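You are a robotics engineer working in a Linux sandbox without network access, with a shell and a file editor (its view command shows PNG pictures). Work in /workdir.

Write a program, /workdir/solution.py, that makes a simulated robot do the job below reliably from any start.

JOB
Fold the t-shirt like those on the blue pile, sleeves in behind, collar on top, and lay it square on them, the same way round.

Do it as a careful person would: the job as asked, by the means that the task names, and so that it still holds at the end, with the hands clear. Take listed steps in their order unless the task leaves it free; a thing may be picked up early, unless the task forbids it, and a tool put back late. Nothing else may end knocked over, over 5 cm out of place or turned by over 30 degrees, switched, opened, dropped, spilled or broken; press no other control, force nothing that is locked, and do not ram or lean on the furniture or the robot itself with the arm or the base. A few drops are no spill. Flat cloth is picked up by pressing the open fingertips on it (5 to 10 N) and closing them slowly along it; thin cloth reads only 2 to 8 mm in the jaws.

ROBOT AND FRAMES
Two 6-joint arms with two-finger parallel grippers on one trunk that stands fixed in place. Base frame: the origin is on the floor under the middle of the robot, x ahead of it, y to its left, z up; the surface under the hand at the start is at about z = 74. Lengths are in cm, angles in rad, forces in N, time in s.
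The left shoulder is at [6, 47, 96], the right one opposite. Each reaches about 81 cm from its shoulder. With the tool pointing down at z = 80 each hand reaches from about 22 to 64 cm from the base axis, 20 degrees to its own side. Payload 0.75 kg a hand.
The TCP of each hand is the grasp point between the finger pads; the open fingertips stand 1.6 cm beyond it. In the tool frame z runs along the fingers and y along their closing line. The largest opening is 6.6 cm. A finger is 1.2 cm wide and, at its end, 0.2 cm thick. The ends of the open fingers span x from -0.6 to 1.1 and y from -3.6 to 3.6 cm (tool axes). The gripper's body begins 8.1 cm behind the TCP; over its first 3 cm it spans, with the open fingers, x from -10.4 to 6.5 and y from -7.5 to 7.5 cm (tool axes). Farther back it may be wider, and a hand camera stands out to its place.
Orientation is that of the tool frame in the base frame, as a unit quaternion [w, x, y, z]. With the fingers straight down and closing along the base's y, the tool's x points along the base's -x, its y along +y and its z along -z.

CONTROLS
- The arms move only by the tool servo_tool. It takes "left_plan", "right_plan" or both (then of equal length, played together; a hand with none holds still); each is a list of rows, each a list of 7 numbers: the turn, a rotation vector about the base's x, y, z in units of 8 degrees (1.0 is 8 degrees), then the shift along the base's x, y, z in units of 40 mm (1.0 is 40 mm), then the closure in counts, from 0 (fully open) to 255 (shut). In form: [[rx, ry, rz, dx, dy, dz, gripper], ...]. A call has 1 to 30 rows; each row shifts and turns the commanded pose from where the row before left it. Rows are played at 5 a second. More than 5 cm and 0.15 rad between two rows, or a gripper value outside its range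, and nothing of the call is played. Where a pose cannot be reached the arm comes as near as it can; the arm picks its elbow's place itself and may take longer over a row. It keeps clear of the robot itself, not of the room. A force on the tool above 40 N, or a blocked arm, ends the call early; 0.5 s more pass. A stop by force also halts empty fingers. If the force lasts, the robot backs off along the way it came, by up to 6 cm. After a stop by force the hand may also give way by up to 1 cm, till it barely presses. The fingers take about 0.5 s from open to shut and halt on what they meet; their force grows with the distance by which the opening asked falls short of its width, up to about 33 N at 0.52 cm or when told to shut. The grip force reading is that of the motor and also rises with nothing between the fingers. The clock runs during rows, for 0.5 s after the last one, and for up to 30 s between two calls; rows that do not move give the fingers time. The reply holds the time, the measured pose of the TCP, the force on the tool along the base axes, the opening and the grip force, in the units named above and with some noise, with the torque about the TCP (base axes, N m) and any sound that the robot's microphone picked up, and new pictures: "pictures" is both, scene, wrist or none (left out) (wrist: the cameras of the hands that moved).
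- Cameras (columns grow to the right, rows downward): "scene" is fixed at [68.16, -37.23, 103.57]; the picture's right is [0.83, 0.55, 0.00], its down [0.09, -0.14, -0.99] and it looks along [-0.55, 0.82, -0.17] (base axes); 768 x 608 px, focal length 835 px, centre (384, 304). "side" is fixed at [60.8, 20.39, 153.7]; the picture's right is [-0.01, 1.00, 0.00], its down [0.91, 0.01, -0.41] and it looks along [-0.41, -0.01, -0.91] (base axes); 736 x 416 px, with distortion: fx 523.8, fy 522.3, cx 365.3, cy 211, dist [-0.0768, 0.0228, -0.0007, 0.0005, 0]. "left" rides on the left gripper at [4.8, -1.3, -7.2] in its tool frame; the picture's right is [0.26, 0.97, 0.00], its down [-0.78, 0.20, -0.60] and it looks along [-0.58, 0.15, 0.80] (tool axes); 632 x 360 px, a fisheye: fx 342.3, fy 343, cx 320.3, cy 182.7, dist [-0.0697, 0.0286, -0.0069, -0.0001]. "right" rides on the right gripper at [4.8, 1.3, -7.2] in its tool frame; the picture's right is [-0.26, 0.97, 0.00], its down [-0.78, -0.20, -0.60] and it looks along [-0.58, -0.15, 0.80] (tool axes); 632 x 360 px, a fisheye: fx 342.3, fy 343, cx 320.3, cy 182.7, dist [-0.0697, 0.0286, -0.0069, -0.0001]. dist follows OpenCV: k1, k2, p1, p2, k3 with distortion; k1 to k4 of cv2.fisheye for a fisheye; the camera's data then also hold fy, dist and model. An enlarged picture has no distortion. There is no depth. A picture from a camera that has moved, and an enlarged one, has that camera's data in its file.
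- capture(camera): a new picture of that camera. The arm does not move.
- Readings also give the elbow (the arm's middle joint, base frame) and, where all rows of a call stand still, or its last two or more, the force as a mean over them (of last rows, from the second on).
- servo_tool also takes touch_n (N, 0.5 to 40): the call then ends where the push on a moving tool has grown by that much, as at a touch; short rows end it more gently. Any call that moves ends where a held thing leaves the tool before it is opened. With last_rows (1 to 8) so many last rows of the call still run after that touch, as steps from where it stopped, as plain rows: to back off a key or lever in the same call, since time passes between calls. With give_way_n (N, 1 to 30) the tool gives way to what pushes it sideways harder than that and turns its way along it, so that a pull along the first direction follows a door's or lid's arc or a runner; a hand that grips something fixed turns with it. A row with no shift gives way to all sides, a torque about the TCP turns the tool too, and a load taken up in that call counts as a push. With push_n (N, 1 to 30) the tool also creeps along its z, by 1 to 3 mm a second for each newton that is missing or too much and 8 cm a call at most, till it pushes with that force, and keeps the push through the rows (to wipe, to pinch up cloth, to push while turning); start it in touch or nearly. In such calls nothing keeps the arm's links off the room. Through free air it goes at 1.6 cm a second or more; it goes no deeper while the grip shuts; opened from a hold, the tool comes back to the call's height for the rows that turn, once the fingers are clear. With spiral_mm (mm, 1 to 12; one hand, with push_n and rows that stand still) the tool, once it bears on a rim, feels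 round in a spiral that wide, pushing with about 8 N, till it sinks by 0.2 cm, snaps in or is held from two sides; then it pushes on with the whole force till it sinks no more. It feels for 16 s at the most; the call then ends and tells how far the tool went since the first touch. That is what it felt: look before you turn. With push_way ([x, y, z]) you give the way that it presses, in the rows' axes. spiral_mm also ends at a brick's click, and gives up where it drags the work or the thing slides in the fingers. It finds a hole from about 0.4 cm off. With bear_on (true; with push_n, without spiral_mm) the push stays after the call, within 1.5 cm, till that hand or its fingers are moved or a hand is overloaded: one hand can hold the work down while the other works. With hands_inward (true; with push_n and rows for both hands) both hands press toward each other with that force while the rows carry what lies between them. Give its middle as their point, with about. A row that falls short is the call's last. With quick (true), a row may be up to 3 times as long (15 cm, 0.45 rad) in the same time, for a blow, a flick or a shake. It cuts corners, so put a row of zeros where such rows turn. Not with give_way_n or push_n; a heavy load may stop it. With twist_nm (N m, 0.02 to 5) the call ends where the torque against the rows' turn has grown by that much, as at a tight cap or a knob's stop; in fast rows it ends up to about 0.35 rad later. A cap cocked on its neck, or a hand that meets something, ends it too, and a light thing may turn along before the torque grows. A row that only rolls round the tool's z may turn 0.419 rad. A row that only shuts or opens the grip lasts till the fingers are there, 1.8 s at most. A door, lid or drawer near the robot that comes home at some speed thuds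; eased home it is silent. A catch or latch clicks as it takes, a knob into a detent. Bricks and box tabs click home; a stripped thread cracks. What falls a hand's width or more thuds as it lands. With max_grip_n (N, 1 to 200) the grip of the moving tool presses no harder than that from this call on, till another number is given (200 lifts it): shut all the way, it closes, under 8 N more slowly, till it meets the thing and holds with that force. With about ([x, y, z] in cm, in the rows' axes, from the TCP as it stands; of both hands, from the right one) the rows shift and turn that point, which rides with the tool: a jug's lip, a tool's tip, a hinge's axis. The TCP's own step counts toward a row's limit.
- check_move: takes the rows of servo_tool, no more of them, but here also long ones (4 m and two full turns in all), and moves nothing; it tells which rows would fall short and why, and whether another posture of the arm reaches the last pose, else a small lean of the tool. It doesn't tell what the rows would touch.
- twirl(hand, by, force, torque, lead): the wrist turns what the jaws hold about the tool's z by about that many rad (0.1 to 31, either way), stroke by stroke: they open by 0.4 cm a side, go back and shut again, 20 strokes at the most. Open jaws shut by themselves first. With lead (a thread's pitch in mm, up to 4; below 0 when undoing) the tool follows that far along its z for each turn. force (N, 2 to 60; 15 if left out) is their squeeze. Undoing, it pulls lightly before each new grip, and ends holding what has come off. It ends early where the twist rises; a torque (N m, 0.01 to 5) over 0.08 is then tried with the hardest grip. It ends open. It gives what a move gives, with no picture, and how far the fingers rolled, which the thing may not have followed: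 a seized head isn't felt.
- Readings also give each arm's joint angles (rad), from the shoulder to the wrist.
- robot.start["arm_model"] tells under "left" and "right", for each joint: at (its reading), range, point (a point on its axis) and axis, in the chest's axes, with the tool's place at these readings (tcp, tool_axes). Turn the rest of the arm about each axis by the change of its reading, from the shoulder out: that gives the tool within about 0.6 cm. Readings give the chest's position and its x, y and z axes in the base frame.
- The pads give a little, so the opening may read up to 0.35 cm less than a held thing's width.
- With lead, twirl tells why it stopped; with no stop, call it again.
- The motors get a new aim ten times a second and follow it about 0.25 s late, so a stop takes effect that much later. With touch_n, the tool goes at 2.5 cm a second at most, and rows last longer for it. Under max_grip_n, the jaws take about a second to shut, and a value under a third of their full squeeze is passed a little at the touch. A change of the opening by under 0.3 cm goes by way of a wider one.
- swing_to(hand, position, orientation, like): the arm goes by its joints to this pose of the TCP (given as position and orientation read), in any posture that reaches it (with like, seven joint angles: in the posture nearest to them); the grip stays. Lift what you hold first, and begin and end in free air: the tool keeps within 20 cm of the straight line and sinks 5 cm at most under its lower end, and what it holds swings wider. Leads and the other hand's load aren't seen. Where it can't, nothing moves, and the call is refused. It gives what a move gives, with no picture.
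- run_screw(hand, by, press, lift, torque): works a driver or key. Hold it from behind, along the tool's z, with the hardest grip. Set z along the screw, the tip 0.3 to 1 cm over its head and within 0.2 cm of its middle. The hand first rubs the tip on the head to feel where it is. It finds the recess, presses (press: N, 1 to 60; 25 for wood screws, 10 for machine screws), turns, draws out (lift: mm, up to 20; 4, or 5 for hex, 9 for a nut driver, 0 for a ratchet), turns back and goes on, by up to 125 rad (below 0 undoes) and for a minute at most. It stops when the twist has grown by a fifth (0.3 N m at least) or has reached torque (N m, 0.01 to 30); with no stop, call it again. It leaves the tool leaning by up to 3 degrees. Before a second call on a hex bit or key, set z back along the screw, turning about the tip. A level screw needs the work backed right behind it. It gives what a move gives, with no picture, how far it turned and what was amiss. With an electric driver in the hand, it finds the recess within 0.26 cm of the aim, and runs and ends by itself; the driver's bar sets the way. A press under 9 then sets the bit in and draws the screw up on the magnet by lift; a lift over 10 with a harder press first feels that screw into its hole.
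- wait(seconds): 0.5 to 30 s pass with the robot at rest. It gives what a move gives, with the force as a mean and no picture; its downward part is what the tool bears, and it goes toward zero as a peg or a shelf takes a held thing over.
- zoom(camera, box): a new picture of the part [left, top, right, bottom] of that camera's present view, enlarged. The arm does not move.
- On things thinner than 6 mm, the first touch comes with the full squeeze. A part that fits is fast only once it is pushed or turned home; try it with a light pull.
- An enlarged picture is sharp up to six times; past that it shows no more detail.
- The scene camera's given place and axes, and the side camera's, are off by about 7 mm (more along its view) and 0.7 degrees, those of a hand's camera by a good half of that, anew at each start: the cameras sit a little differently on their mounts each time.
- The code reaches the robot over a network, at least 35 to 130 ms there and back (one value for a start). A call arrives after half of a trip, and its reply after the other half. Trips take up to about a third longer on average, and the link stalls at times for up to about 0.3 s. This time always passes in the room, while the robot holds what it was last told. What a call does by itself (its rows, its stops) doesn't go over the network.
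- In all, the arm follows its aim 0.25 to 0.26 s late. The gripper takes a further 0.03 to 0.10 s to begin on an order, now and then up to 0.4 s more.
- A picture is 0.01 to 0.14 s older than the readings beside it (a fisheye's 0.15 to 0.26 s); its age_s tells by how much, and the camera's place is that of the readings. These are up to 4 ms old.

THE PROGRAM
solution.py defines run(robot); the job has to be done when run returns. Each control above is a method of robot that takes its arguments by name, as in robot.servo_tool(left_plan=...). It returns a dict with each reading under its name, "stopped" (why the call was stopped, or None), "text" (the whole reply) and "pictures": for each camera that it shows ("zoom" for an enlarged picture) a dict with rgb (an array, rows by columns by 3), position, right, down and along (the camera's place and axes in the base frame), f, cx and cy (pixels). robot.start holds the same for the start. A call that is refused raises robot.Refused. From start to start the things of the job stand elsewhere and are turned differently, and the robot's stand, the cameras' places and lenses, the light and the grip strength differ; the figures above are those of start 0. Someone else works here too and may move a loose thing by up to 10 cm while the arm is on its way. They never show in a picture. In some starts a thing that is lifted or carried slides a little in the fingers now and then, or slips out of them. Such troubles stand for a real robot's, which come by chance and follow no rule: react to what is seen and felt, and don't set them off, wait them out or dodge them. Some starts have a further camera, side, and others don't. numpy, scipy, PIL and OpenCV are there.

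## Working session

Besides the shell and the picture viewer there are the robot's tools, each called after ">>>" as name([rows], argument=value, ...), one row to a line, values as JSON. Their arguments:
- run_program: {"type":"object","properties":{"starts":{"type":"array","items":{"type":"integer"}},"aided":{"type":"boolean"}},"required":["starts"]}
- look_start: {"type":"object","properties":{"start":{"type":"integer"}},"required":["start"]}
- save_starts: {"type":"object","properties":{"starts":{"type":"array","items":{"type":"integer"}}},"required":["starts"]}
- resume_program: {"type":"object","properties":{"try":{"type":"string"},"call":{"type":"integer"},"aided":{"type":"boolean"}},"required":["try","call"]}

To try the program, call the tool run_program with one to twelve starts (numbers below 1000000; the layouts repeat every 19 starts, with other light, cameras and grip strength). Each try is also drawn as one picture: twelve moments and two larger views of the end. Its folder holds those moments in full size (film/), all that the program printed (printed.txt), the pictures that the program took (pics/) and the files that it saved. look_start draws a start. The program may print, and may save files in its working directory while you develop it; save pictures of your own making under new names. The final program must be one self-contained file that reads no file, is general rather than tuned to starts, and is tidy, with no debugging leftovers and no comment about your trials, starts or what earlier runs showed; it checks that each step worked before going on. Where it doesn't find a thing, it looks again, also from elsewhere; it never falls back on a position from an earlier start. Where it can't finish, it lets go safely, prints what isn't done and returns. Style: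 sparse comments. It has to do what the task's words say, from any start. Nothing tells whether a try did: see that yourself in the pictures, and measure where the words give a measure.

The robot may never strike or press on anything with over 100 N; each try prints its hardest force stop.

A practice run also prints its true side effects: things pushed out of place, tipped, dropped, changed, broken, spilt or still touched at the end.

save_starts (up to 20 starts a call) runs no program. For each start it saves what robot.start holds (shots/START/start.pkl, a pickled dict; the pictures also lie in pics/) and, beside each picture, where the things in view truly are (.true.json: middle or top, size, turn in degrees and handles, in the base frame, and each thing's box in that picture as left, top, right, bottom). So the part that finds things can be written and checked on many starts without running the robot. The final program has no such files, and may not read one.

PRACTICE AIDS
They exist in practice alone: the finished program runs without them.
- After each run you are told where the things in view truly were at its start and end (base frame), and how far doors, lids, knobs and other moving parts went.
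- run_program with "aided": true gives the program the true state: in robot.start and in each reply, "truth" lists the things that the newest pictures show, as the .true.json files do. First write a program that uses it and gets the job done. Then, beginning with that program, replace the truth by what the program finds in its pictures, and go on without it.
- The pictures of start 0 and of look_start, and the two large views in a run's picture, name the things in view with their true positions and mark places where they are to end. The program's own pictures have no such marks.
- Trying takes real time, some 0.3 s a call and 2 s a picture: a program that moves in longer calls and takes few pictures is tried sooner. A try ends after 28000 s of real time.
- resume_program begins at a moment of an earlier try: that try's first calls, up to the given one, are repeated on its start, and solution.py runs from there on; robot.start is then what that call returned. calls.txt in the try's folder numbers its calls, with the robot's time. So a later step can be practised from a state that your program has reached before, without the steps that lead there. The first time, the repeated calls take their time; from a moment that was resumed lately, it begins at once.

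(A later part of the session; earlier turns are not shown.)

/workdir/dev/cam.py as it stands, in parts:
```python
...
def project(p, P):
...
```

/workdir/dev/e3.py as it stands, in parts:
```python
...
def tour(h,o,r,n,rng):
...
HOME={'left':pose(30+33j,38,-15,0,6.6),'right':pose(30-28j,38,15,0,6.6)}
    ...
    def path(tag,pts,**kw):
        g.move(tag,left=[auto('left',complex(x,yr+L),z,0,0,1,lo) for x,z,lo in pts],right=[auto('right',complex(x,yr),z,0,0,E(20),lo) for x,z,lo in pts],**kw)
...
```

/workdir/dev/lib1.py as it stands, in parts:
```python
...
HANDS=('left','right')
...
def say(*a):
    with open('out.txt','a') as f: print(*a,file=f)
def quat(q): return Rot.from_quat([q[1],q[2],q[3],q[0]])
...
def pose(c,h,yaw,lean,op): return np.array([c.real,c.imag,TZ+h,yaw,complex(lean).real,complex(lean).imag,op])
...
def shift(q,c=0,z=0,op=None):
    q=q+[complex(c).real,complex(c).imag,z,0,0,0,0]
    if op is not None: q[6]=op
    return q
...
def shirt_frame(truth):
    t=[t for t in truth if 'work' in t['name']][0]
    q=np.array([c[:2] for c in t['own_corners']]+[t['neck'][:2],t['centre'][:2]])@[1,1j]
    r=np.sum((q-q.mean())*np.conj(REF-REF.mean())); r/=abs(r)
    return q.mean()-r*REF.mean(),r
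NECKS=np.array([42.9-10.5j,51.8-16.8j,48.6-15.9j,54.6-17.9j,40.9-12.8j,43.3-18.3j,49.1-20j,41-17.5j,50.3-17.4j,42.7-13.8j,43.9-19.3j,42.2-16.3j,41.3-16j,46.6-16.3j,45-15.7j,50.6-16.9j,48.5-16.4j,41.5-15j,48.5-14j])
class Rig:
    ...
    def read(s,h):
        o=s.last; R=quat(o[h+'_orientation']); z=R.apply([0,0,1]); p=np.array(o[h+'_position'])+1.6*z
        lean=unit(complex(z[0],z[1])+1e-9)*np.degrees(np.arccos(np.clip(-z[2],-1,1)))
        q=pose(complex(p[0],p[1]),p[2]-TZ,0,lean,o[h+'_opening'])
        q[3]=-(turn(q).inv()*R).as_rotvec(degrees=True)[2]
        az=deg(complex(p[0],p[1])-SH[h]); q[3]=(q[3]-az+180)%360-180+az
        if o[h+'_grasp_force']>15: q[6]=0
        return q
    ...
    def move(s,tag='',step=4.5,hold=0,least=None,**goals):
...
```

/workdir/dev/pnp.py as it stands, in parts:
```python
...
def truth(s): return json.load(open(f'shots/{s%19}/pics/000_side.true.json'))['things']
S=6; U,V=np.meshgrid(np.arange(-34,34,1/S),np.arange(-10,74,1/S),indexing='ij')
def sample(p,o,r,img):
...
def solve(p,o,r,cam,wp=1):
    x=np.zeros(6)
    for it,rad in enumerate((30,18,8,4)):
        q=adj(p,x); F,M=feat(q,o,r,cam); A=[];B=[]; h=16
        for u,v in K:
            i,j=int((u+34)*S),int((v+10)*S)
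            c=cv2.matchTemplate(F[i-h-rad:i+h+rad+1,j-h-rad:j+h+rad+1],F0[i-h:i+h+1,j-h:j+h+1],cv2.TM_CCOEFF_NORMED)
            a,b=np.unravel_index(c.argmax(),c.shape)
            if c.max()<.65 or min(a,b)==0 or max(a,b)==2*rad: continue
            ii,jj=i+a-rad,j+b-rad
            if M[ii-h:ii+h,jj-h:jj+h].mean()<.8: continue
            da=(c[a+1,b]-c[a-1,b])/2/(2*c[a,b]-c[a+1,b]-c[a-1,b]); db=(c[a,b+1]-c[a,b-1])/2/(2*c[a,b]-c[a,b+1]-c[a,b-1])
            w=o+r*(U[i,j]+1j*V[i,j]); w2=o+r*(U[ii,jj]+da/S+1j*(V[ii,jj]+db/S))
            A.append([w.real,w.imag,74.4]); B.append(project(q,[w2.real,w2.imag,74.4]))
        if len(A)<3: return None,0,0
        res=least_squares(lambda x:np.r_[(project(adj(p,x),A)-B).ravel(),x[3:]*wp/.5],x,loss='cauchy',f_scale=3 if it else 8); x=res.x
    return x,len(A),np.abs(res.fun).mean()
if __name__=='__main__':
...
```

```bash
cd /workdir; grep -v "^  " runs/005_start1/out.txt | head -27 | cut -c1-110; echo;  grep -v "^  " runs/005_start16/out.txt | grep " r p" | head -12 | cut -c1-110; echo; grep -v "^  " runs/005_start5/out.txt | tail -n +24 | head -48| cut -c1-120; tail -6 runs/005_start17/out.txt | cut -c1-150
```

```text
wall 7110.104852199554
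1 tour t=3.9/6 l p=[57.3 24.9 95.7] ln=17 err=[-0.4 -0.  -0.4] rot=2 F=[-6.  4. -0.] op=6.6 
1 tour t=3.9/6 r p=[ 55.3 -13.   97.5] ln=42 err=[-0.2 -0.1 -0. ] rot=2 F=[3. 2. 1.] op=6.6 
4 tour t=5.0/14 l p=[56.3 29.5 93.2] ln=35 err=[ 1.  -3.5  0.2] rot=19 F=[ 6. -0. -0.] op=6.6 
4 tour t=5.0/14 r p=[ 52.9 -17.7  93.6] ln=44 err=[0.9 2.4 0.6] rot=11 F=[ 5.  2. -0.] op=6.6 
7 tour t=7.1/25 l p=[53.9 33.5 99.2] ln=10 err=[ 0.5 -4.1  1.5] rot=18 F=[-10.   3.  -4.] op=6.6 
7 tour t=7.1/25 r p=[ 51.6 -26.4 107.2] ln=11 err=[1.  2.5 1.7] rot=10 F=[-6. -2. -4.] op=6.6 
10 tour t=8.6/33 l p=[40.5 33.8 99.8] ln=19 err=[ 1.1 -4.2  1.3] rot=18 F=[ 6. -1.  1.] op=6.6 
10 tour t=8.6/33 r p=[ 50.  -31.6  96.3] ln=19 err=[0.9 2.4 1.4] rot=10 F=[8. 1. 0.] op=6.6 
13 tour t=10.3/41 l p=[ 36.7  22.7 100.2] ln=19 err=[ 0.7 -4.   1.9] rot=18 F=[-4.  3. -1.] op=6.6 
13 tour t=10.3/41 r p=[ 36.9 -23.1 103.8] ln=4 err=[0.9 2.2 1.3] rot=10 F=[ 1.  1. -2.] op=6.6 
16 tour t=11.9/50 l p=[31.4 22.6 98.7] ln=19 err=[ 1.1 -4.2  1.6] rot=17 F=[ 4. -3.  1.] op=6.6 
16 tour t=11.9/50 r p=[ 28.8 -16.3 101.5] ln=9 err=[1.2 2.5 1.6] rot=10 F=[4. 5. 2.] op=6.6 
19 tour t=13.4/60 l p=[ 26.7  15.  104.2] ln=14 err=[ 0.8 -4.   1.6] rot=17 F=[-3.  3. -2.] op=6.6 
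19 tour t=13.4/60 r p=[ 29.7  -9.2 105.4] ln=6 err=[1.3 2.3 1.8] rot=10 F=[-4. -7. -4.] op=6.6 
22 tour t=15.0/68 l p=[ 31.4  28.5 113.3] ln=15 err=[ 1.4 -4.5  1.3] rot=16 F=[-0. -0. -3.] op=6.6 
22 tour t=15.0/68 r p=[ 27.2  -5.4 100.4] ln=15 err=[1.4 2.6 1.1] rot=9 F=[3. 7. 1.] op=6.6 
25 tour t=16.9/76 l p=[ 31.4  28.5 113.4] ln=15 err=[ 1.4 -4.5  1.4] rot=16 F=[ 1. -0. -2.] op=6.6 
25 tour t=16.9/76 r p=[ 31.  -25.2 113.6] ln=2 err=[1.  2.8 1.6] rot=9 F=[-1.  0. -2.] op=6.6 
28 tour t=18.1/84 l p=[ 31.4  28.5 113.4] ln=15 err=[ 1.4 -4.5  1.4] rot=16 F=[-0. -1. -3.] op=6.6 
28 tour t=18.1/84 r p=[ 31.  -25.2 113.7] ln=2 err=[1.  2.8 1.7] rot=9 F=[-1. -0. -4.] op=6.6 
31 tour t=20.6/93 l p=[ 42.8  20.4 109.6] ln=52 err=[-0.7 -1.5  2.2] rot=32 F=[-3.  3. -1.] op=6.6 
31 tour t=20.6/93 r p=[ 43.  -10.5 102.1] ln=50 err=[-0.1  0.7  3.6] rot=23 F=[ 1. -1.  3.] op=6.6 
34 home t=23.7/101 l p=[ 29.5  30.4 114.7] ln=14 err=[-0.5 -2.6  2.7] rot=31 F=[-2.  0. -3.] op=6.6 
34 home t=23.7/101 r p=[ 29.9 -27.  115.4] ln=4 err=[-0.1  1.   3.4] rot=22 F=[-2. -3. -4.] op=6.6 
38 go t=26.0/114 l p=[52.3 24.  83. ] ln=14 err=[-0.3 -2.2  3. ] rot=31 F=[ 0. -1.  2.] op=4.01 
39 down t=27.3/116 l p=[52.2 24.  77.8] ln=15 err=[-0.4 -2.3  2.8] rot=31 F=[ 2. -1.  2.] op=4.01 

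1 tour t=3.9/5 r p=[ 53.7 -10.   92.1] ln=23 err=[-0.3 -0.4 -0.2] rot=3 F=[-5. -4.  0.] op=6.61 
4 tour t=5.7/14 r p=[ 53.6 -23.9 105.1] ln=9 err=[ 0.3  0.  -0.4] rot=3 F=[-5. -3. -4.] op=6.61 
7 tour t=7.5/24 r p=[ 48.8 -38.5  99.3] ln=22 err=[ 0.1  0.2 -0.4] rot=3 F=[6. 0. 2.] op=6.61 
10 tour t=9.5/34 r p=[ 51.4 -19.2  93.4] ln=8 err=[-0.3 -0.1  0.1] rot=2 F=[-9. -6. -3.] op=6.61 
13 tour t=11.4/42 r p=[ 34.2 -16.7 103.7] ln=7 err=[ 0.1 -0.1 -0.7] rot=2 F=[6. 5. 3.] op=6.61 
16 tour t=13.4/52 r p=[ 22.5 -15.2  99.3] ln=6 err=[-0.1  0.   0.1] rot=1 F=[2. 4. 2.] op=6.61 
19 tour t=14.9/60 r p=[ 23.6 -12.5 105.5] ln=6 err=[ 0.1 -0.   0.1] rot=0 F=[-3. -4. -3.] op=6.61 
22 tour t=16.4/67 r p=[ 13. -12. 106.] ln=12 err=[0.1 0.2 0.1] rot=0 F=[1. 4. 2.] op=6.61 
25 tour t=18.4/76 r p=[ 29.9 -27.8 112.6] ln=1 err=[-0.1  0.2  0.6] rot=1 F=[-3. -2. -3.] op=6.61 
28 tour t=20.7/84 r p=[31.4 -8.9 93.8] ln=47 err=[ 0.1 -0.8  1.5] rot=4 F=[-1. -0.  1.] op=6.61 
31 tour t=23.7/92 r p=[ 42.5  -9.4 104.1] ln=42 err=[-0.3 -0.7  0.8] rot=4 F=[-4. -4. -1.] op=6.61 
34 home t=26.6/103 r p=[ 30.2 -28.5 112.5] ln=1 err=[ 0.2 -0.5  0.5] rot=3 F=[ 1.  1. -3.] op=6.61 

34 home t=25.2/103 l p=[ 29.1  32.6 111.7] ln=4 err=[-0.9 -0.4 -0.3] rot=6 F=[-0. -0. -2.] op=6.61 
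34 home t=25.2/103 r p=[ 30.1 -27.9 112.2] ln=1 err=[0.1 0.1 0.2] rot=1 F=[ 0. -1. -3.] op=6.61 
38 go t=27.6/114 l p=[49.7 24.1 80.5] ln=5 err=[-1.2 -0.   0.5] rot=6 F=[ 1. -0.  2.] op=3.99 
39 down t=29.0/149 l p=[49.6 24.2 75.4] ln=5 err=[-1.2  0.1  0.4] rot=7 F=[ 2. -1.  2.] op=3.99 
41 close t=30.6/238 l p=[49.5 24.2 75.1] ln=5 err=[-1.6  0.1  0.1] rot=6 F=[-5.  3.  2.] op=0.19 
43 unflop t=33.5/350 l p=[71.1 42.6 76.1] ln=23 err=[-1.6 -0.2 -0.4] rot=6 F=[-7.  0.  2.] op=0.19 
44 unflop t=36.0/417 l p=[69.5 45.  83.4] ln=22 err=[-1.5 -0.2 -2.1] rot=6 F=[ 9. -0. -2.] op=3.95 
45 home t=38.1/420 l p=[ 29.1  32.9 111.7] ln=4 err=[-0.9 -0.1 -0.3] rot=6 F=[ 0.  0. -2.] op=6.57 
45 home t=38.1/420 r p=[ 30.1 -27.9 112.4] ln=1 err=[0.1 0.1 0.4] rot=1 F=[ 0.  1. -1.] op=6.61 
50 s.go t=41.3/438 l p=[63.8 43.9 77.3] ln=6 err=[-2.  -0.3 -0.2] rot=6 F=[-8. -0.  2.] op=4.48 
50 s.go t=41.3/438 r p=[ 57.  -17.9  77.4] ln=3 err=[-0.5  0.1 -0.1] rot=1 F=[-10.  -5.   1.] op=4.48 
51 s.down t=42.5/460 l p=[64.5 43.8 74.4] ln=7 err=[-1.3 -0.3  0.9] rot=6 F=[-10.  -0.  12.] op=4.45 
51 s.down t=42.5/460 r p=[ 57.3 -17.7  74.1] ln=4 err=[-0.2  0.2  0.6] rot=1 F=[1. 0. 5.] op=4.48 
54 s.close t=44.4/522 l p=[64.6 42.7 74.3] ln=7 err=[-0.9  0.8  0.9] rot=7 F=[-3.  2.  9.] op=0.0 
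54 s.close t=44.4/522 r p=[ 57.9 -16.2  74.1] ln=4 err=[ 0.1 -0.5  0.6] rot=1 F=[-10.  -8.   6.] op=0.27 
57 lift t=47.9/631 l p=[ 49.8  42.1 123.1] ln=43 err=[-0.2 -0.5 -0.9] rot=5 F=[ 1.  1. -2.] op=0.0 
57 lift t=47.9/631 r p=[ 50.4 -16.5 123.6] ln=41 err=[ 0.4  0.5 -0.4] rot=1 F=[-4. -3. -7.] op=0.27 
60 near t=50.3/696 l p=[ 27.3  42.3 103.2] ln=15 err=[-0.7 -0.3  0.7] rot=6 F=[ 3. -1.  2.] op=0.0 
60 near t=50.3/696 r p=[ 28.4 -16.9 102.6] ln=10 err=[0.4 0.1 0.1] rot=0 F=[4. 5. 2.] op=0.27 
62 far t=53.3/786 l p=[55.3 42.4 76. ] ln=24 err=[-1.7 -0.3  0. ] rot=6 F=[-4.  0.  2.] op=0.0 
62 far t=53.3/786 r p=[ 56.3 -17.1  75.9] ln=19 err=[-0.7 -0.1 -0.1] rot=1 F=[-6. -2.  3.] op=0.27 
65 strip t=56.1/864 l p=[52.  45.7 84.5] ln=24 err=[-1.1 -0.3 -0.5] rot=6 F=[ 4. -1. -3.] op=4.07 
65 strip t=56.1/864 r p=[ 53.3 -21.9  84.1] ln=19 err=[-0.3  0.1 -0.9] rot=1 F=[ 7.  4. -2.] op=4.52 
66 home t=57.9/866 l p=[ 29.4  32.8 111.6] ln=4 err=[-0.6 -0.2 -0.4] rot=6 F=[ 1. -0. -3.] op=6.57 
66 home t=57.9/866 r p=[ 30.2 -27.7 111.9] ln=1 err=[ 0.2  0.3 -0.1] rot=1 F=[ 0. -0. -2.] op=6.54 
edges 36.775365853658535 74.7 10.8
71 x.go t=60.7/880 l p=[56.8 11.1 77.3] ln=32 err=[-1.7  0.3 -0.5] rot=7 F=[-7.  4.  2.] op=4.98 
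71 x.go t=60.7/880 r p=[32.3 10.2 77.6] ln=16 err=[-0.2 -0.6 -0. ] rot=3 F=[-4. -8.  1.] op=4.94 
72 x.down t=61.9/905 l p=[57.8 10.3 75.7] ln=34 err=[-0.7 -0.5  1.9] rot=7 F=[-8.  5. 18.] op=4.9 
72 x.down t=61.9/905 r p=[32.4 10.6 74.1] ln=16 err=[-0.1 -0.2  0.5] rot=2 F=[-3. -5.  5.] op=4.94 
73 x.down t=62.6/920 l p=[57.8 10.4 75.7] ln=34 err=[-0.7 -0.4  0.7] rot=7 F=[ 7. -4.  7.] op=4.98 
73 x.down t=62.6/920 r p=[32.5 10.7 74.1] ln=16 err=[-0.  -0.1  0.7] rot=2 F=[-3. -7.  6.] op=4.94 
76 x.close t=64.5/969 l p=[55.7 10.8 75.6] ln=34 err=[-0.3  0.   0.6] rot=7 F=[ 9. -5.  8.] op=0.3 
76 x.close t=64.5/969 r p=[34.3 10.9 74. ] ln=17 err=[-0.7  0.1  0.6] rot=1 F=[ -7. -10.   4.] op=0.0 
79 lift t=68.3/1069 l p=[ 45.5   9.4 114.2] ln=30 err=[-0.5 -0.6 -1.8] rot=5 F=[ 4. -4.  1.] op=0.27 
79 lift t=68.3/1069 r p=[ 40.7 -11.  115.1] ln=15 err=[ 0.5  0.7 -0.9] rot=1 F=[-1. -0. -3.] op=0.0 
82 out t=70.9/1133 l p=[ 61.2  -5.2 113.8] ln=82 err=[-0.7 -0.1 -1.2] rot=7 F=[-6.  8. -1.] op=0.27 
82 out t=70.9/1133 r p=[ 72.6 -24.9 114.7] ln=59 err=[ 0.1  0.  -0.3] rot=2 F=[-9. -2. -5.] op=0.0 
85 lay t=75.0/1214 l p=[ 30.3 -21.1  79.6] ln=39 err=[-0.7  0.4 -0.4] rot=7 F=[-2.  4.  2.] op=0.19 
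85 lay t=75.0/1214 r p=[ 41.3 -41.2  80.1] ln=2 err=[-0.3  0.2  0.1] rot=2 F=[ 5.  2. -2.] op=0.0 
88 pack t=77.7/1249 l p=[ 27.3 -14.9  87. ] ln=38 err=[-0.9  0.2 -2. ] rot=7 F=[ 2. -9. -2.] op=3.95 
88 pack t=77.7/1249 r p=[ 39.1 -44.4  89.3] ln=2 err=[0.1 0.2 0.3] rot=2 F=[ 5.  0. -0.] op=4.03 
89 home t=80.0/1251 l p=[ 29.3  32.7 111.8] ln=4 err=[-0.7 -0.3 -0.2] rot=6 F=[-1. -0. -3.] op=6.57 
89 home t=80.0/1251 r p=[ 29.9 -27.9 112.4] ln=1 err=[-0.1  0.1  0.4] rot=1 F=[-2. -2. -4.] op=6.57 
94 t.go t=82.3/1259 r p=[ 47.1 -17.9  81.7] ln=1 err=[-0.6 -0.1  0.3] rot=1 F=[-5. -4. -0.] op=5.05 
95 t.down t=83.5/1268 r p=[ 47.6 -17.6  78.2] ln=1 err=[-0.2  0.2  0.8] rot=1 F=[1. 0. 2.] op=5.02 
97 t.close t=85.3/1291 r p=[ 46.2 -15.9  77.7] ln=1 err=[-0.4 -0.3  0.3] rot=1 F=[-5. -4.  0.] op=0.0 
99 drag t=87.8/1314 r p=[ 45.1 -38.4  80.9] ln=2 err=[-0.5  0.1 -0.1] rot=2 F=[ 6.  1. -3.] op=0.0 
34 home t=26.1/105 r p=[ 29.9 -27.8 112.6] ln=1 err=[-0.1  0.2  0.6] rot=1 F=[-3. -3. -4.] op=6.61 
38 go t=30.2/118 r p=[ 47.5 -64.   75.8] ln=2 err=[-0.2  0.2  0.8] rot=2 F=[ 1. -1.  2.] op=5.0 
39 push t=34.0/128 r p=[ 45.3 -56.6  74.8] ln=3 err=[-0.7 -0.2 -0.2] rot=3 F=[ 5. -2. -3.] op=5.0 
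  P push [43.1, -41.2, 76.9] -81.0
42 back t=37.8/138 r p=[ 30.  -27.9 112.4] ln=1 err=[-0.   0.1  0.4] rot=1 F=[-3. -2. -3.] op=6.4 
  P push2 [43.1, -41.1, 76.9] -81.0
```

```bash
cd /workdir; cat > dev/logs.py <<'E'
import pickle,cv2,numpy as np
def load(run):
    a,b=run.split('_',1); out=[]
    import glob
    d=glob.glob('/workdir/runs/%03d_*start%s'%(int(a),b))+glob.glob('/workdir/runs/%03d_*start%s_*'%(int(a),b))
    with open(d[0]+'/log.pkl','rb') as f:
        while True:
            try: e=pickle.load(f)
            except EOFError: break
            if 'pic' in e: e['pic']['rgb']=np.ascontiguousarray(cv2.imdecode(e['pic'].pop('jpg'),1)[:,:,::-1])
            out.append(e)
    return out
E
cat > dev/sheet.py <<'E'
import sys,cv2,numpy as np
sys.path.insert(0,'dev')
from logs import load
# usage: runs(comma) tag:cam,... cols width out
cols=int(sys.argv[3]); w=int(sys.argv[4]); ims=[]
for run in sys.argv[1].split(','):
    L=load(run)
    for tc in sys.argv[2].split(','):
        t,c=tc.split(':'); es=[e for e in L if e['cam']==c and t in(e['tag'],'*')]
        for e in es or [None]:
            if e is None: ims.append(np.zeros((int(w*.6),w,3),np.uint8)); continue
            im=e['pic']['rgb'][:,:,::-1]
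            if e['cam'] in('left','right'): im=im[::-1,::-1]
            im=cv2.resize(np.clip(im*1.25,0,255).astype(np.uint8),(w,int(w*.6)),interpolation=cv2.INTER_AREA)
            cv2.putText(im,run+' '+e['tag'],(4,14),0,.5,(0,255,255),1); ims.append(im)
while len(ims)%cols: ims.append(ims[0]*0)
cv2.imwrite(sys.argv[5] if len(sys.argv)>5 else 'pics/o.png',np.vstack([np.hstack(ims[i:i+cols]) for i in range(0,len(ims),cols)]))
E
for s in 2 18 8 13 16 6 3 7; do echo == $s; grep "close t=" runs/005_start$s/out.txt | head -5 | sed 's/ t=[^ ]*//; s/^[0-9]* //' | cut -c1-95; done; python3 dev/sheet.py 5_8,5_16,5_13,5_7 unflop:side,s.down:left,s.down:right,s.close:right,strip:side 5 370
```

```text
== 2
close l p=[44.2 22.6 74.3] ln=5 err=[-0.1 -0.1  0.5] rot=1 F=[-4.  2.  7.] op=0.43 
s.close l p=[ 43.9  54.5 102.1] ln=2 err=[-6.4 -4.4  4.5] rot=4 F=[ 1. -0. -2.] op=3.59 
s.close r p=[51.9  1.4 94.7] ln=53 err=[-12.  -16.6   0.5] rot=44 F=[ 0.  2. -1.] op=3.59 
x.close l p=[ 48.9  43.  107. ] ln=1 err=[-7.1 -4.6  5.4] rot=4 F=[ 5. -0.  2.] op=4.02 
x.close r p=[19.2 27.4 90.9] ln=54 err=[-15.8 -20.2   0.6] rot=42 F=[ 3.  7. -2.] op=3.98 
== 18
close l p=[48.3 29.3 75. ] ln=1 err=[-0.4  0.2  0. ] rot=1 F=[-3.  2.  2.] op=0.27 
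s.close l p=[60.3 49.  74.3] ln=1 err=[0.  1.2 0.7] rot=1 F=[1. 2. 6.] op=0.33 
s.close r p=[62.8 -7.9 75.6] ln=42 err=[-0.1 -0.3  1.1] rot=0 F=[-7. -8.  2.] op=0.0 
x.close l p=[ 44.9  42.1 105.1] ln=1 err=[-11.1  -5.7   4.1] rot=29 F=[ 8. -2.  2.] op=3.0 
x.close r p=[31.5 15.1 96.7] ln=29 err=[ -3.5 -32.7  -0.5] rot=48 F=[-1. -1. -1.] op=3.03 
== 8
close l p=[51.9 26.8 74.4] ln=1 err=[-0.1  0.1  0.4] rot=1 F=[-5.  3.  4.] op=0.26 
s.close l p=[67.2 46.  74.2] ln=6 err=[5.3 2.4 0.7] rot=6 F=[ 5.  6. 37.] op=0.44 
s.close r p=[ 64.  -12.5  76.8] ln=31 err=[-0.5 -0.4  1.8] rot=1 F=[-8. -6.  2.] op=0.0 
x.close l p=[50.2 39.1 94.6] ln=2 err=[-5.8 -3.7  3.2] rot=23 F=[ 7. -2.  1.] op=4.0 
x.close r p=[30.9 17.8 96.5] ln=36 err=[ -4.1 -25.    1.9] rot=38 F=[-1.  0. -1.] op=3.96 
== 13
close l p=[45.8 26.8 75.1] ln=1 err=[-0.2  0.1  0.1] rot=1 F=[-2.  0.  2.] op=0.21 
s.close l p=[56.5 48.1 74.2] ln=1 err=[-0.1  0.9  0.8] rot=1 F=[-6.  2. 11.] op=0.3 
s.close r p=[ 60.5 -11.6  74.5] ln=21 err=[ 0.2 -0.7  0.8] rot=1 F=[-7. -6.  6.] op=0.0 
x.close l p=[ 44.2  40.8 104. ] ln=2 err=[-7.8 -3.1  4.5] rot=23 F=[ 6. -1.  2.] op=3.04 
x.close r p=[31.2 18.4 94.5] ln=36 err=[ -3.8 -25.5   1.2] rot=38 F=[0. 1. 1.] op=2.96 
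== 16
close l p=[47.9 27.9 74.4] ln=0 err=[-0.2  0.1  0.4] rot=0 F=[-4.  1.  4.] op=0.24 
s.close l p=[56.9 47.2 74.2] ln=1 err=[-0.1  0.8  0.6] rot=1 F=[-4.  2.  9.] op=0.28 
s.close r p=[ 61.7 -11.9  74.7] ln=27 err=[-0.3 -1.2  0.6] rot=4 F=[-8. -6.  1.] op=0.0 
x.close l p=[ 44.1  42.4 104. ] ln=2 err=[-7.9 -4.2  4.5] rot=23 F=[6. 0. 2.] op=3.04 
x.close r p=[31.1 15.7 97.5] ln=32 err=[ -3.9 -30.9   1. ] rot=47 F=[-1. -2.  1.] op=3.04 
== 6
close l p=[53.7 24.1 74.2] ln=1 err=[-0.2  0.2  0.2] rot=1 F=[-5.  3.  5.] op=0.22 
s.close l p=[64.4 38.5 74. ] ln=1 err=[0.  1.1 0.6] rot=1 F=[-7.  3.  8.] op=0.45 
s.close r p=[ 63.6 -16.4  74.5] ln=20 err=[ 0.1 -0.6  0.8] rot=1 F=[-10.  -7.   7.] op=0.0 
x.close l p=[ 46.6  42.8 103.5] ln=2 err=[-8.4 -4.6  4.4] rot=23 F=[ 6. -1.  2.] op=3.97 
x.close r p=[30.8 16.7 95.3] ln=31 err=[ -4.2 -30.7  -0.3] rot=45 F=[ 1.  1. -1.] op=3.97 
== 3
close l p=[53.1 26.  74.4] ln=1 err=[-0.3 -0.2  0.4] rot=1 F=[-4.  2.  8.] op=0.15 
s.close l p=[61.8 42.1 74.2] ln=0 err=[-0.1  0.7  0.7] rot=0 F=[-9.  2.  3.] op=0.38 
s.close r p=[ 68.  -12.1  76.4] ln=51 err=[-0.  -0.3  1.6] rot=1 F=[-6. -6.  3.] op=0.0 
x.close l p=[ 44.2  43.6 107.6] ln=1 err=[-11.8  -7.7   4.6] rot=32 F=[ 8. -0.  3.] op=2.96 
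x.close r p=[31.5 13.  99.8] ln=27 err=[ -3.5 -38.3   0.9] rot=55 F=[-2. -3.  1.] op=2.96 
== 7
close l p=[40.4 30.3 88. ] ln=23 err=[-9.9  5.7 13. ] rot=54 F=[-2.  2.  1.] op=0.0 
s.close l p=[ 38.8  32.4 122.1] ln=22 err=[-9.1  5.2 12.9] rot=54 F=[-3.  2. -5.] op=0.0 
s.close r p=[42.2 -8.4 85.9] ln=23 err=[-13.4   7.    4.3] rot=24 F=[-4. -6.  0.] op=0.0 
x.close l p=[ 40.5  26.7 116.9] ln=24 err=[-15.5   9.2   4.9] rot=39 F=[ 4. -2.  4.] op=3.02 
x.close r p=[15.9 10.9 97.2] ln=11 err=[-16.3  -6.6   0.9] rot=47 F=[ 1. -1.  1.] op=3.0 
```

View /workdir/pics/o.png

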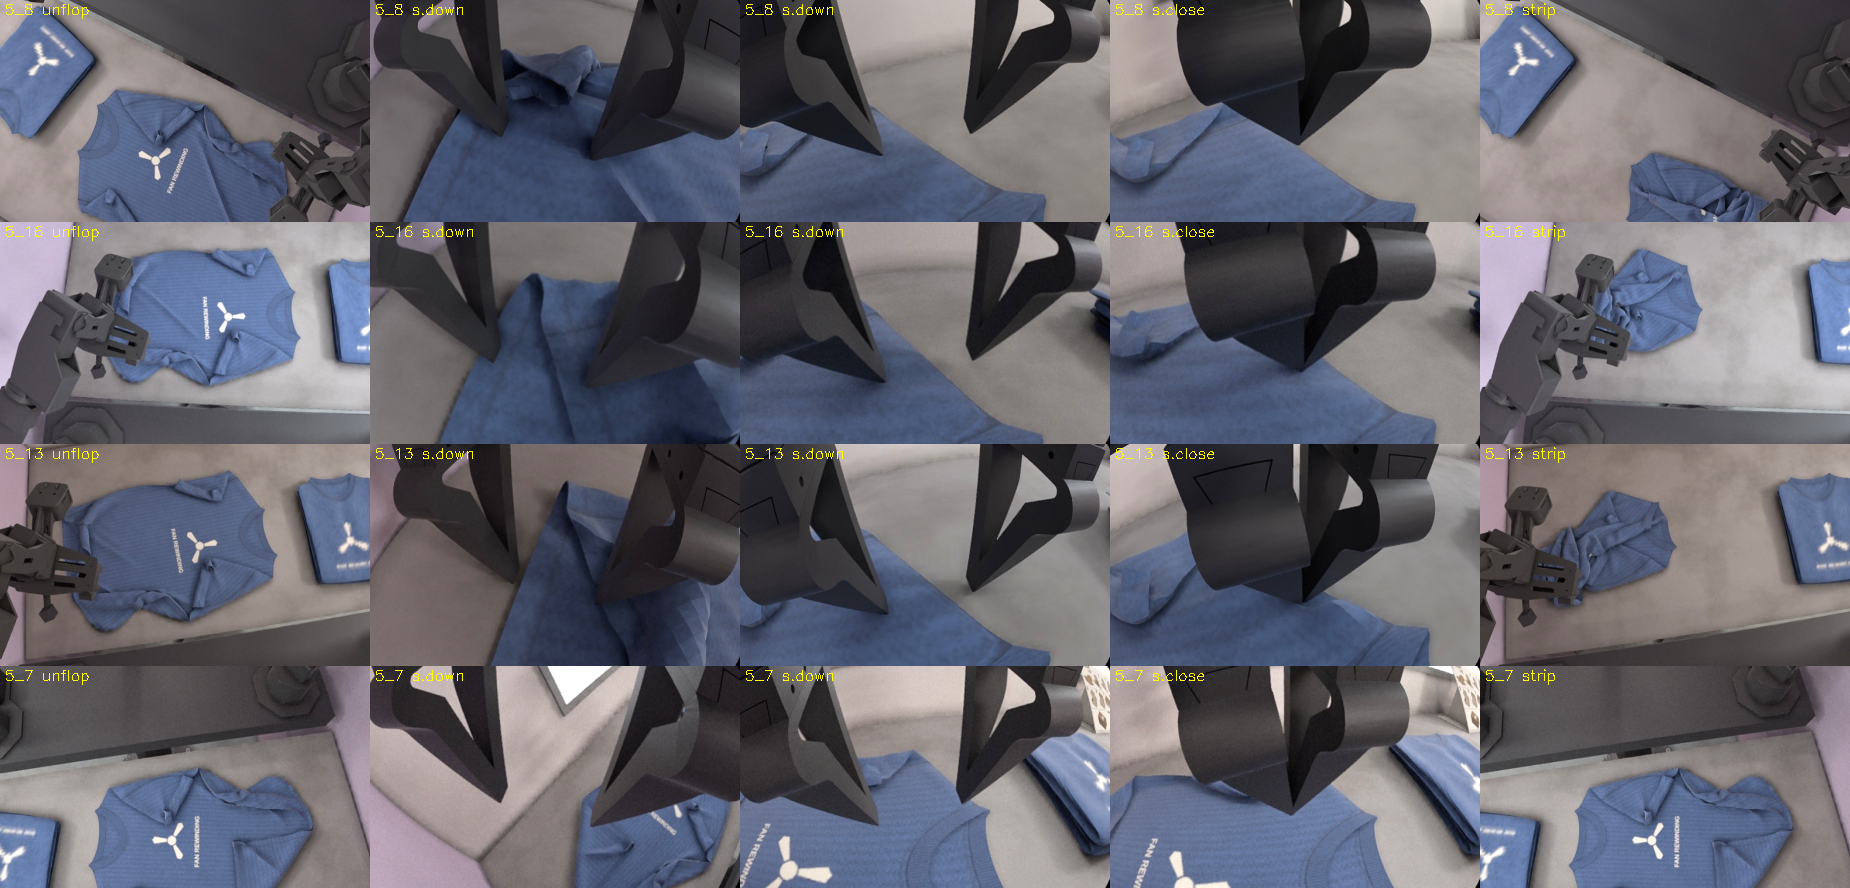

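```bash
cd /workdir; sed -i 's/np.arange(-34,34,1\/S),np.arange(-10,74,1\/S)/np.arange(-38,38,1\/S),np.arange(-14,78,1\/S)/; s/int((u+34)\*S),int((v+10)\*S)/int((u+38)*S),int((v+14)*S)/; s/enumerate((30,18,8,4))/enumerate((45,20,8,4))/' dev/pnp.py; cat > dev/pnp2.py <<'E'
import sys; sys.path.insert(0,'dev')
from pnp import *
from logs import load
np.set_printoptions(precision=1,suppress=True,linewidth=200)
R=[]
for s in [1, 2, 18, 8, 13, 16, 5, 6, 15, 3, 7, 17]:
    o,r=shirt_frame(truth(s))
    for e in load(f'5_{s}'):
        if e['tag'][:4] in('tour','home') and e['cam']!='side':
            x,n,err=solve(e['pic'],o,r,e['cam'],.3)
            if n>=6: R.append((s,e['cam'],x,n,err,e['read'],{k:v for k,v in e['pic'].items() if k!='rgb'}))
pickle.dump(R,open('/tmp/pnp.pkl','wb'))
for s,c,x,n,err,rd,p in sorted(R,key=lambda t:t[:2]):
    if s in(2,6):
        T=quat(rd[c+'_orientation']).inv()
        print(s,c[0],n,'%.1f'%err,'base',x,'tool',T.apply(x[:3]),T.apply(x[3:]),'q',np.array(rd[c+'_joint angles'])[[0,1,3,4,5,6]])
print(len(R))
E
time python3 dev/pnp2.py
```

```text
2 l 6 0.5 base [ 1.3  0.8 -1.1  0.6  0.4 -0.3] tool [ 0.7 -1.2  1.2] [ 0.5 -0.5  0.4] q [ 0.2  0.1  1.6  0.3  0.9 -3.1]
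2 l 8 0.3 base [ 0.3 -1.1 -1.3  0.1  0.1  0.1] tool [-0.9 -0.6  1.5] [-0.   0.1 -0.2] q [ 1.3 -0.1  1.7  0.2  1.4  0.8]
2 l 8 0.5 base [ 2.  -1.3 -0.8 -0.7 -1.4  0.9] tool [-2.2 -0.8  1. ] [ 0.5 -1.6 -0.4] q [ 1.3 -0.1  1.7  0.1  1.3  1.2]
2 l 8 0.6 base [ 2.3 -2.3 -1.3 -1.2 -0.9 -0.4] tool [-2.9 -1.3  1.4] [ 0.9 -1.   0.7] q [ 0.7 -0.2  1.7  0.2  1.6  0.4]
2 l 9 0.6 base [ 0.3 -0.5 -1.2  0.2  0.6 -0. ] tool [-0.5 -0.1  1.3] [ 0.   0.6 -0.1] q [ 0.7 -0.2  1.7  0.2  1.6  0.4]
2 l 9 0.3 base [ 1.2 -0.4 -1.2  0.1  0.1  0.8] tool [-1.   0.7  1.3] [-0.1  0.1 -0.8] q [ 0.8 -0.4  1.8  0.   1.6 -0.1]
2 r 6 0.9 base [ 5.1  4.4 -6.7  0.8 -1.5  0.1] tool [-0.5 -1.   9.5] [ 0.7  1.5 -0.1] q [ 0.4  0.1  1.8  0.2  0.5 -2.9]
2 r 9 0.9 base [ 4.1  3.3 -5.5  0.1 -0.6  1.3] tool [ 0.6 -2.1  7.3] [ 0.7  0.1 -1.3] q [ 0.4  0.2  1.4  0.   1.1 -2.4]
2 r 9 0.3 base [ 5.6  2.6 -6.6 -0.9 -1.  -0.7] tool [ 0.9 -3.6  8.3] [0.1 1.5 0.2] q [ 0.5  0.2  1.7 -0.1  0.9 -1.8]
2 r 10 0.2 base [ 5.   2.8 -5.7 -0.8 -0.6 -0.5] tool [-2.  -5.4  5.7] [0.3 0.9 0.6] q [ 0.6  0.3  1.4 -0.1  1.5 -1.2]
2 r 9 0.2 base [ 4.6  3.4 -5.3 -0.6 -0.5 -0.3] tool [-4.7 -4.   4.8] [0.5 0.5 0.4] q [ 0.8  0.3  1.3 -0.1  1.6 -0.7]
2 r 6 1.3 base [ -0.2 -10.   -6.4  -6.5   2.4  -2.4] tool [ 8.2 -4.5  7.3] [1.6 7.  1.6] q [ 0.9  0.3  1.5 -0.1  1.3 -0.1]
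2 r 9 0.4 base [ 0.8  5.6 -5.7 -0.2  1.3  1.5] tool [-2.7  4.7  5.9] [-0.4  1.3 -1.5] q [ 1.4  0.   1.5 -0.   1.5  1. ]
6 l 6 0.5 base [-6.6  1.5  1.  -0.8  1.1  0.4] tool [-4.8 -0.3 -4.8] [-0.4 -0.9 -1.1] q [ 0.2 -0.2  1.8  0.2  0.9 -3. ]
6 l 8 0.3 base [-5.9  5.3  2.1  0.6  1.2  0.6] tool [-1.5 -6.9 -4.1] [ 1.2 -0.5 -0.6] q [ 0.4  0.3  1.1  0.   1.4 -2.2]
6 l 6 0.1 base [-6.9  4.5  4.1 -0.   0.9 -0.2] tool [ 0.9 -7.5 -5.2] [ 0.8 -0.5  0.1] q [ 0.4  0.1  1.6  0.   1.2 -1.7]
6 l 9 0.3 base [-7.8  2.9  3.8 -0.6  0.8 -0.2] tool [ 1.4 -7.4 -5.2] [ 0.7 -0.7  0. ] q [ 0.2  0.1  1.6  0.1  1.3 -1.5]
6 l 9 0.3 base [-6.3  4.8  2.4  0.6  0.5  1. ] tool [ 7.7 -2.8 -1.5] [ 0.2  0.7 -1.1] q [ 0.4  0.1  1.4  0.   1.8 -0.6]
6 l 9 0.5 base [-3.8  6.1  2.3 -0.   0.6  1.5] tool [ 6.8  2.  -2.7] [ 0.3  0.4 -1.5] q [ 0.9 -0.   1.5  0.   1.6  0.1]
6 l 8 0.4 base [-1.5  4.8  3.1 -1.3 -0.   0.3] tool [ 3.1  3.8 -3.3] [ 1.2 -0.5 -0.3] q [ 1.1 -0.2  1.8 -0.   1.5  0.8]
6 l 10 0.1 base [-4.4  6.1  2.1  0.3  1.8 -0.1] tool [-4.  -0.9 -6.6] [-1.2 -1.2 -0.5] q [ 0.8 -0.3  1.7 -0.2  0.9  3. ]
6 r 6 0.7 base [-3.8  0.2  2.5  1.1  0.2  0.7] tool [-2.3  2.8 -2.7] [ 0.4 -1.1 -0.6] q [ 0.5  0.6  1.1  0.   1.4 -1.6]
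6 r 9 0.6 base [-4.1  0.1  2.5  1.3  0.2  1.2] tool [-1.2  3.8 -2.7] [ 0.1 -1.4 -1.1] q [ 0.5  0.   1.6  0.   1.4 -1.3]
6 r 10 0.1 base [-3.  -1.8  1.5 -0.  -0.1  0.2] tool [ 2.8  2.3 -1. ] [ 0.2 -0.  -0.2] q [ 0.7  0.6  0.7  0.   2.  -0.6]
6 r 8 0.1 base [-2.7 -2.6  2.1  0.3 -0.5  0. ] tool [ 3.8  0.5 -1.9] [ 0.2 -0.6 -0. ] q [1.  0.  1.4 0.  1.8 0.1]
6 r 8 0.1 base [-2.4 -2.9  2.1  0.2 -0.4  0.1] tool [ 3.7 -1.1 -1.9] [ 0.  -0.4 -0.1] q [1.2 0.1 1.4 0.  1.8 0.6]
6 r 6 0.5 base [-3.5 -1.5  2.8  0.5  0.4  1.2] tool [ 3.1 -0.9 -3.5] [-0.7  0.6 -1.1] q [ 1.2 -0.1  1.9 -0.   1.1  1.3]
6 r 8 0.4 base [-4.1 -1.8  1.8  0.5  1.2  0.6] tool [ 2.5 -2.6 -3.2] [ 0.2  1.4 -0. ] q [ 1.2 -0.1  1.8 -0.1  1.1  1.8]
6 r 11 0.4 base [-3.  -4.9  2.3 -2.4 -0.1 -0.7] tool [-3.3  0.  -5.2] [-1.  -2.3 -0.6] q [ 0.8  0.1  1.5 -0.1  0.9  2.8]
169
real	1m4.793s
user	0m54.462s
sys	0m13.178s
```

```bash
cd /workdir; sed -i 's/    return x,len(A),np.abs(res.fun).mean()/    solve.AB=(np.array(A),np.array(B)); return x,len(A),np.abs(res.fun).mean()/' dev/pnp.py; sed -i "s/if k!='rgb'}))/if k!='rgb'}|dict(AB=solve.AB)))/; s/if s in(2,6)/if s in()/" dev/pnp2.py; python3 dev/pnp2.py; cat > dev/pnp3.py <<'E'
import sys; sys.path.insert(0,'dev')
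from cam import *
from lib0 import quat
import pickle
from scipy.spatial.transform import Rotation as Rot
from scipy.optimize import least_squares
np.set_printoptions(precision=1,suppress=True,linewidth=200)
R=[r for r in pickle.load(open('/tmp/pnp.pkl','rb')) if r[4]<.75]
AM=pickle.load(open('shots/0/start.pkl','rb'))['arm_model']
def jac(h,q):
    m=AM[h]; T=Rot.identity(); t=np.zeros(3); A=[];Pp=[]
    for i in (0,1,3,4,5,6):
        a=T.apply(m['axis'][i]); p=T.apply(m['point'][i])+t; A.append(a); Pp.append(p)
        r=Rot.from_rotvec(a*(q[i]-m['at'][i])); T=r*T; t=r.apply(t-p)+p
    tcp=T.apply(m['tcp'])+t; A=np.array(A)
    return A.T,np.cross(A,tcp-np.array(Pp)).T*np.pi/180
def basis(name,h,rd):
    Jw,Jv=jac(h,rd[h+'_joint angles']); T=quat(rd[h+'_orientation']).as_matrix(); I=np.eye(3); Z=np.zeros((3,3))
    W=Rot.from_rotvec(Jw[:,0]*rd[h+'_joint angles'][0]).as_matrix()
    N=np.eye(6)-np.linalg.pinv(Jv)@Jv
    B={'joint':(Jw,Jv),'jrot':(Jw,Jv*0),'base':(I,Z),'tool':(T,Z),'waist':(W,Z),'null':(Jw@N,Jv*0),'wrist':(Jw[:,3:],Z),'pos':(Z,I*.15),'jpos':(Jw*.1,Jv*.1)}
    return [np.hstack([B[n][k] for n in name.split('+')]) for k in(0,1)]
def fit(name,rs,pr=False):
    Bs=[basis(name,r[1],r[5]) for r in rs]; n=Bs[0][0].shape[1]
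    Ts=[quat(r[5][r[1]+'_orientation']).as_matrix() for r in rs]
    def f(x):
        out=[]
        for r,(Bw,Bv),T in zip(rs,Bs,Ts):
            p=dict(r[6]); Q=Rot.from_rotvec(Bw@x[:n]+T@x[n:n+3],degrees=True).as_matrix(); tcp=np.array(r[5][r[1]+'_position'])
            for k in('right','down','along'): p[k]=Q@p[k]
            p['position']=tcp+Q@(p['position']-tcp)+Bv@x[:n]+T@x[n+3:]
            out.append((project(p,p['AB'][0])-p['AB'][1]).ravel())
        return np.r_[np.concatenate(out),x[:n]/4,x[n:]/.5]
    res=least_squares(f,np.zeros(n+6),loss='soft_l1')
    e=np.median(np.abs(res.fun[:-n-6]))
    if pr: print(rs[0][:2],len(rs),res.x,round(e,2))
    return e
G={}
for r in R: G.setdefault(r[:2],[]).append(r)
G={k:v for k,v in G.items() if len(v)>=6}
if __name__=='__main__':
  for name in('joint','jrot+pos','base+pos','base+tool+pos','waist+pos','null+pos','wrist+pos','waist+tool+pos','null+jpos','null+jpos+pos','jrot+jpos+pos'):
    e=[fit(name,v) for v in G.values()]; print(name,round(np.mean(e),2),np.array(e))
E
time python3 dev/pnp3.py
```

```text
169
joint 0.34 [0.2 0.2 0.4 0.3 0.2 0.2 0.4 0.2 0.4 0.4 0.2 0.5 0.2 0.2 0.4 0.5 1.  0.2]
jrot+pos 0.39 [0.4 0.2 0.5 0.3 0.2 0.2 0.5 0.3 0.7 0.3 0.4 0.3 0.3 0.3 0.5 0.6 0.6 0.3]
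base+pos 0.94 [0.8 0.9 0.7 0.4 0.6 0.3 0.9 0.6 1.2 3.2 0.7 0.4 0.4 0.5 1.1 1.1 2.1 1. ]
base+tool+pos 0.93 [0.8 0.9 0.7 0.4 0.6 0.3 0.9 0.6 1.2 3.  0.7 0.5 0.4 0.5 1.1 1.2 2.1 1.1]
waist+pos 0.67 [0.6 0.3 0.6 0.3 0.6 0.3 0.9 0.4 1.2 1.  0.6 0.4 0.2 0.4 1.1 1.3 1.5 0.4]
null+pos 0.54 [0.6 0.2 0.5 0.2 0.5 0.2 0.6 0.3 1.  0.9 0.5 0.4 0.2 0.3 0.6 1.3 1.2 0.4]
wrist+pos 0.55 [0.4 0.2 0.5 0.3 0.5 0.2 0.7 0.4 1.  1.1 0.4 0.5 0.2 0.3 0.8 0.8 1.2 0.4]
waist+tool+pos 0.67 [0.6 0.3 0.6 0.3 0.6 0.3 0.9 0.4 1.2 1.  0.6 0.4 0.3 0.4 1.1 1.3 1.5 0.4]
null+jpos 0.32 [0.3 0.2 0.4 0.3 0.2 0.2 0.3 0.2 0.4 0.3 0.2 0.3 0.2 0.2 0.3 0.5 0.8 0.3]
null+jpos+pos 0.26 [0.2 0.2 0.2 0.1 0.2 0.1 0.3 0.2 0.4 0.3 0.2 0.3 0.2 0.2 0.3 0.3 0.6 0.3]
jrot+jpos+pos 0.27 [0.3 0.2 0.2 0.2 0.2 0.1 0.3 0.2 0.4 0.3 0.2 0.3 0.2 0.2 0.4 0.3 0.5 0.3]
real	0m13.248s
user	0m13.403s
sys	0m0.044s
```

```bash
cd /workdir; cat > dev/pnp4.py <<'E'
import sys; sys.path.insert(0,'dev')
from pnp3 import *
for v in G.values(): fit('joint',v,True)
E
python3 dev/pnp4.py
```

```text
(1, 'right') 6 [ 0.5 -0.3  0.4 -3.   0.8 -1.6 -0.1  0.9 -0.  -0.5 -0.   0.2] 0.23
(2, 'left') 6 [ 0.4  0.5 -0.  -1.3 -0.1 -0.9 -0.1 -0.2  0.   0.3 -0.3 -0.4] 0.25
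(18, 'left') 6 [ 0.5  1.7 -2.3  0.6  0.7  1.7 -0.  -1.2 -0.   0.5 -0.6 -0.2] 0.38
(8, 'left') 6 [-0.1  0.1 -0.1  1.2 -0.3 -0.   0.1 -0.2 -0.   0.4 -0.3 -0.5] 0.26
(8, 'right') 6 [-0.7 -0.2  0.5  2.2 -0.5  1.3 -0.1  0.4  0.   0.3  0.2 -0.4] 0.18
(13, 'left') 7 [ 0.  -0.2  0.6  0.4 -1.   0.9  0.2 -0.4 -0.   0.6  0.1 -0.8] 0.17
(16, 'left') 8 [-0.5 -0.2  0.4  3.  -1.5  0.9  0.4 -0.7 -0.   0.  -0.6  0. ] 0.38
(16, 'right') 8 [ 0.   0.1 -0.3 -0.8  1.1 -1.6  0.1  0.5 -0.  -0.2  0.2 -0.2] 0.24
(5, 'right') 9 [-1.7 -0.   0.2  4.6 -0.3 -0.4  0.  -0.4 -0.  -0.  -0.1  0.1] 0.39
(6, 'left') 8 [-2.7 -0.5 -0.3  6.9  1.9  0.4 -0.2 -0.6 -0.   0.1 -0.1 -0.3] 0.36
(6, 'right') 8 [ 0.8  0.5 -0.5 -3.3  0.9 -1.6  0.3  0.  -0.   0.1 -0.2 -0.3] 0.24
(15, 'left') 6 [ 0.9 -0.7  1.9 -1.6 -1.1 -4.1 -0.5  0.8  0.   0.3 -0.5 -0.4] 0.52
(15, 'right') 7 [ 0.1 -0.1  0.7  0.2  0.2  0.9 -0.4 -0.1  0.   0.2  0.1 -0.1] 0.21
(3, 'left') 8 [ 0.4 -0.3  0.5 -1.5 -0.5 -0.1  0.6 -0.3 -0.  -0.1  0.4  0.7] 0.23
(3, 'right') 8 [ 0.9  0.6 -0.4 -3.9  1.3  2.5  0.1  0.1  0.   0.   0.4 -0. ] 0.38
(7, 'left') 10 [ 2.2  0.9 -0.1 -4.2 -1.1  2.7 -0.2 -0.5 -0.   0.3 -0.6 -0.3] 0.48
(7, 'right') 11 [ 0.2  1.7 -1.2  1.7 -1.7  0.7  0.1  0.1  0.   0.5 -0.1 -2. ] 0.95
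(17, 'right') 6 [ 0.8  0.2  0.4 -2.3  0.3  0.6  0.   0.   0.  -0.2  0.1 -0.2] 0.23
```

```bash
cd /workdir; cat > dev/e4.py <<'E'
def extra(o): return [l for l in o['text'].split('\n') if not l.startswith(('left_','right_','clock','chest','left joints','right joints'))]
def run(robot):
    g=Rig(robot)
    o,r=shirt_frame(robot.start['truth']); k=int(np.argmin(abs(NECKS-o)))
    call=g.call
    def call2(tag,**kw):
        c=robot.check_move(**{a:b for a,b in kw.items() if 'plan' in a}); say('   CHECK',[a for a in c if a not in('text',)],c['text'][:600])
        o=call(tag,**kw); say('   X',extra(o),[a for a in o if a not in robot.start]); return o
    g.call=call2
    rng=np.random.default_rng(k)
    for i,(l,q) in enumerate(list(zip(tour('left',o,r,11,rng),tour('right',o,r,11,rng)[::-1]))[:2]):
        g.move('tour',quick=True,step=7,hold=2,left=l,right=q)
    g.q={h:g.read(h) for h in HANDS}
    g.move('home',**HOME)
    g.move('near',left=pose(40+8j,25,0,0,0),right=pose(40-8j,25,0,0,0))
    g.q={h:g.read(h) for h in HANDS}
    g.move('home',**HOME)
    g.move('far',left=pose(72+20j,15,0,0,0))
    g.move('zero',left=g.q['left'])
    g.move('back',left=shift(g.q['left'],-20,10))
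E
(cat dev/lib1.py; sed -n '1,/^HOME/p' dev/e3.py; cat dev/e4.py) > solution.py
```

```text
(no output)
```

>>> run_program(starts=[1], aided=true)

```text
start 1: the program ran to its end; ended at 19 s after 16 calls; force stops 0; side effects: none; picture: runs/006_start1/film.png
truly, at the start (base frame, cm): blue work t-shirt middle [51.6, 13.2, 74.7], its own corners (two of the hem, then the upper outer ends) [[51.1, 23.9, 76.7], [31.9, 39.3, 74.2], [46.3, 3.5, 77.1], [66.1, -4.6, 76.2]], the middle of its top edge [51.7, -16.8, 74.2], 67% lying open
truly, at the end (base frame, cm): blue work t-shirt middle [51.6, 13.2, 74.7], its own corners (two of the hem, then the upper outer ends) [[51.1, 23.9, 76.7], [31.9, 39.3, 74.2], [46.3, 3.5, 77.1], [66.1, -4.6, 76.2]], the middle of its top edge [51.7, -16.8, 74.2], 67% lying open; folded blue t-shirt middle [52.5, -41.9, 76.9], turned -101.0 degrees
```

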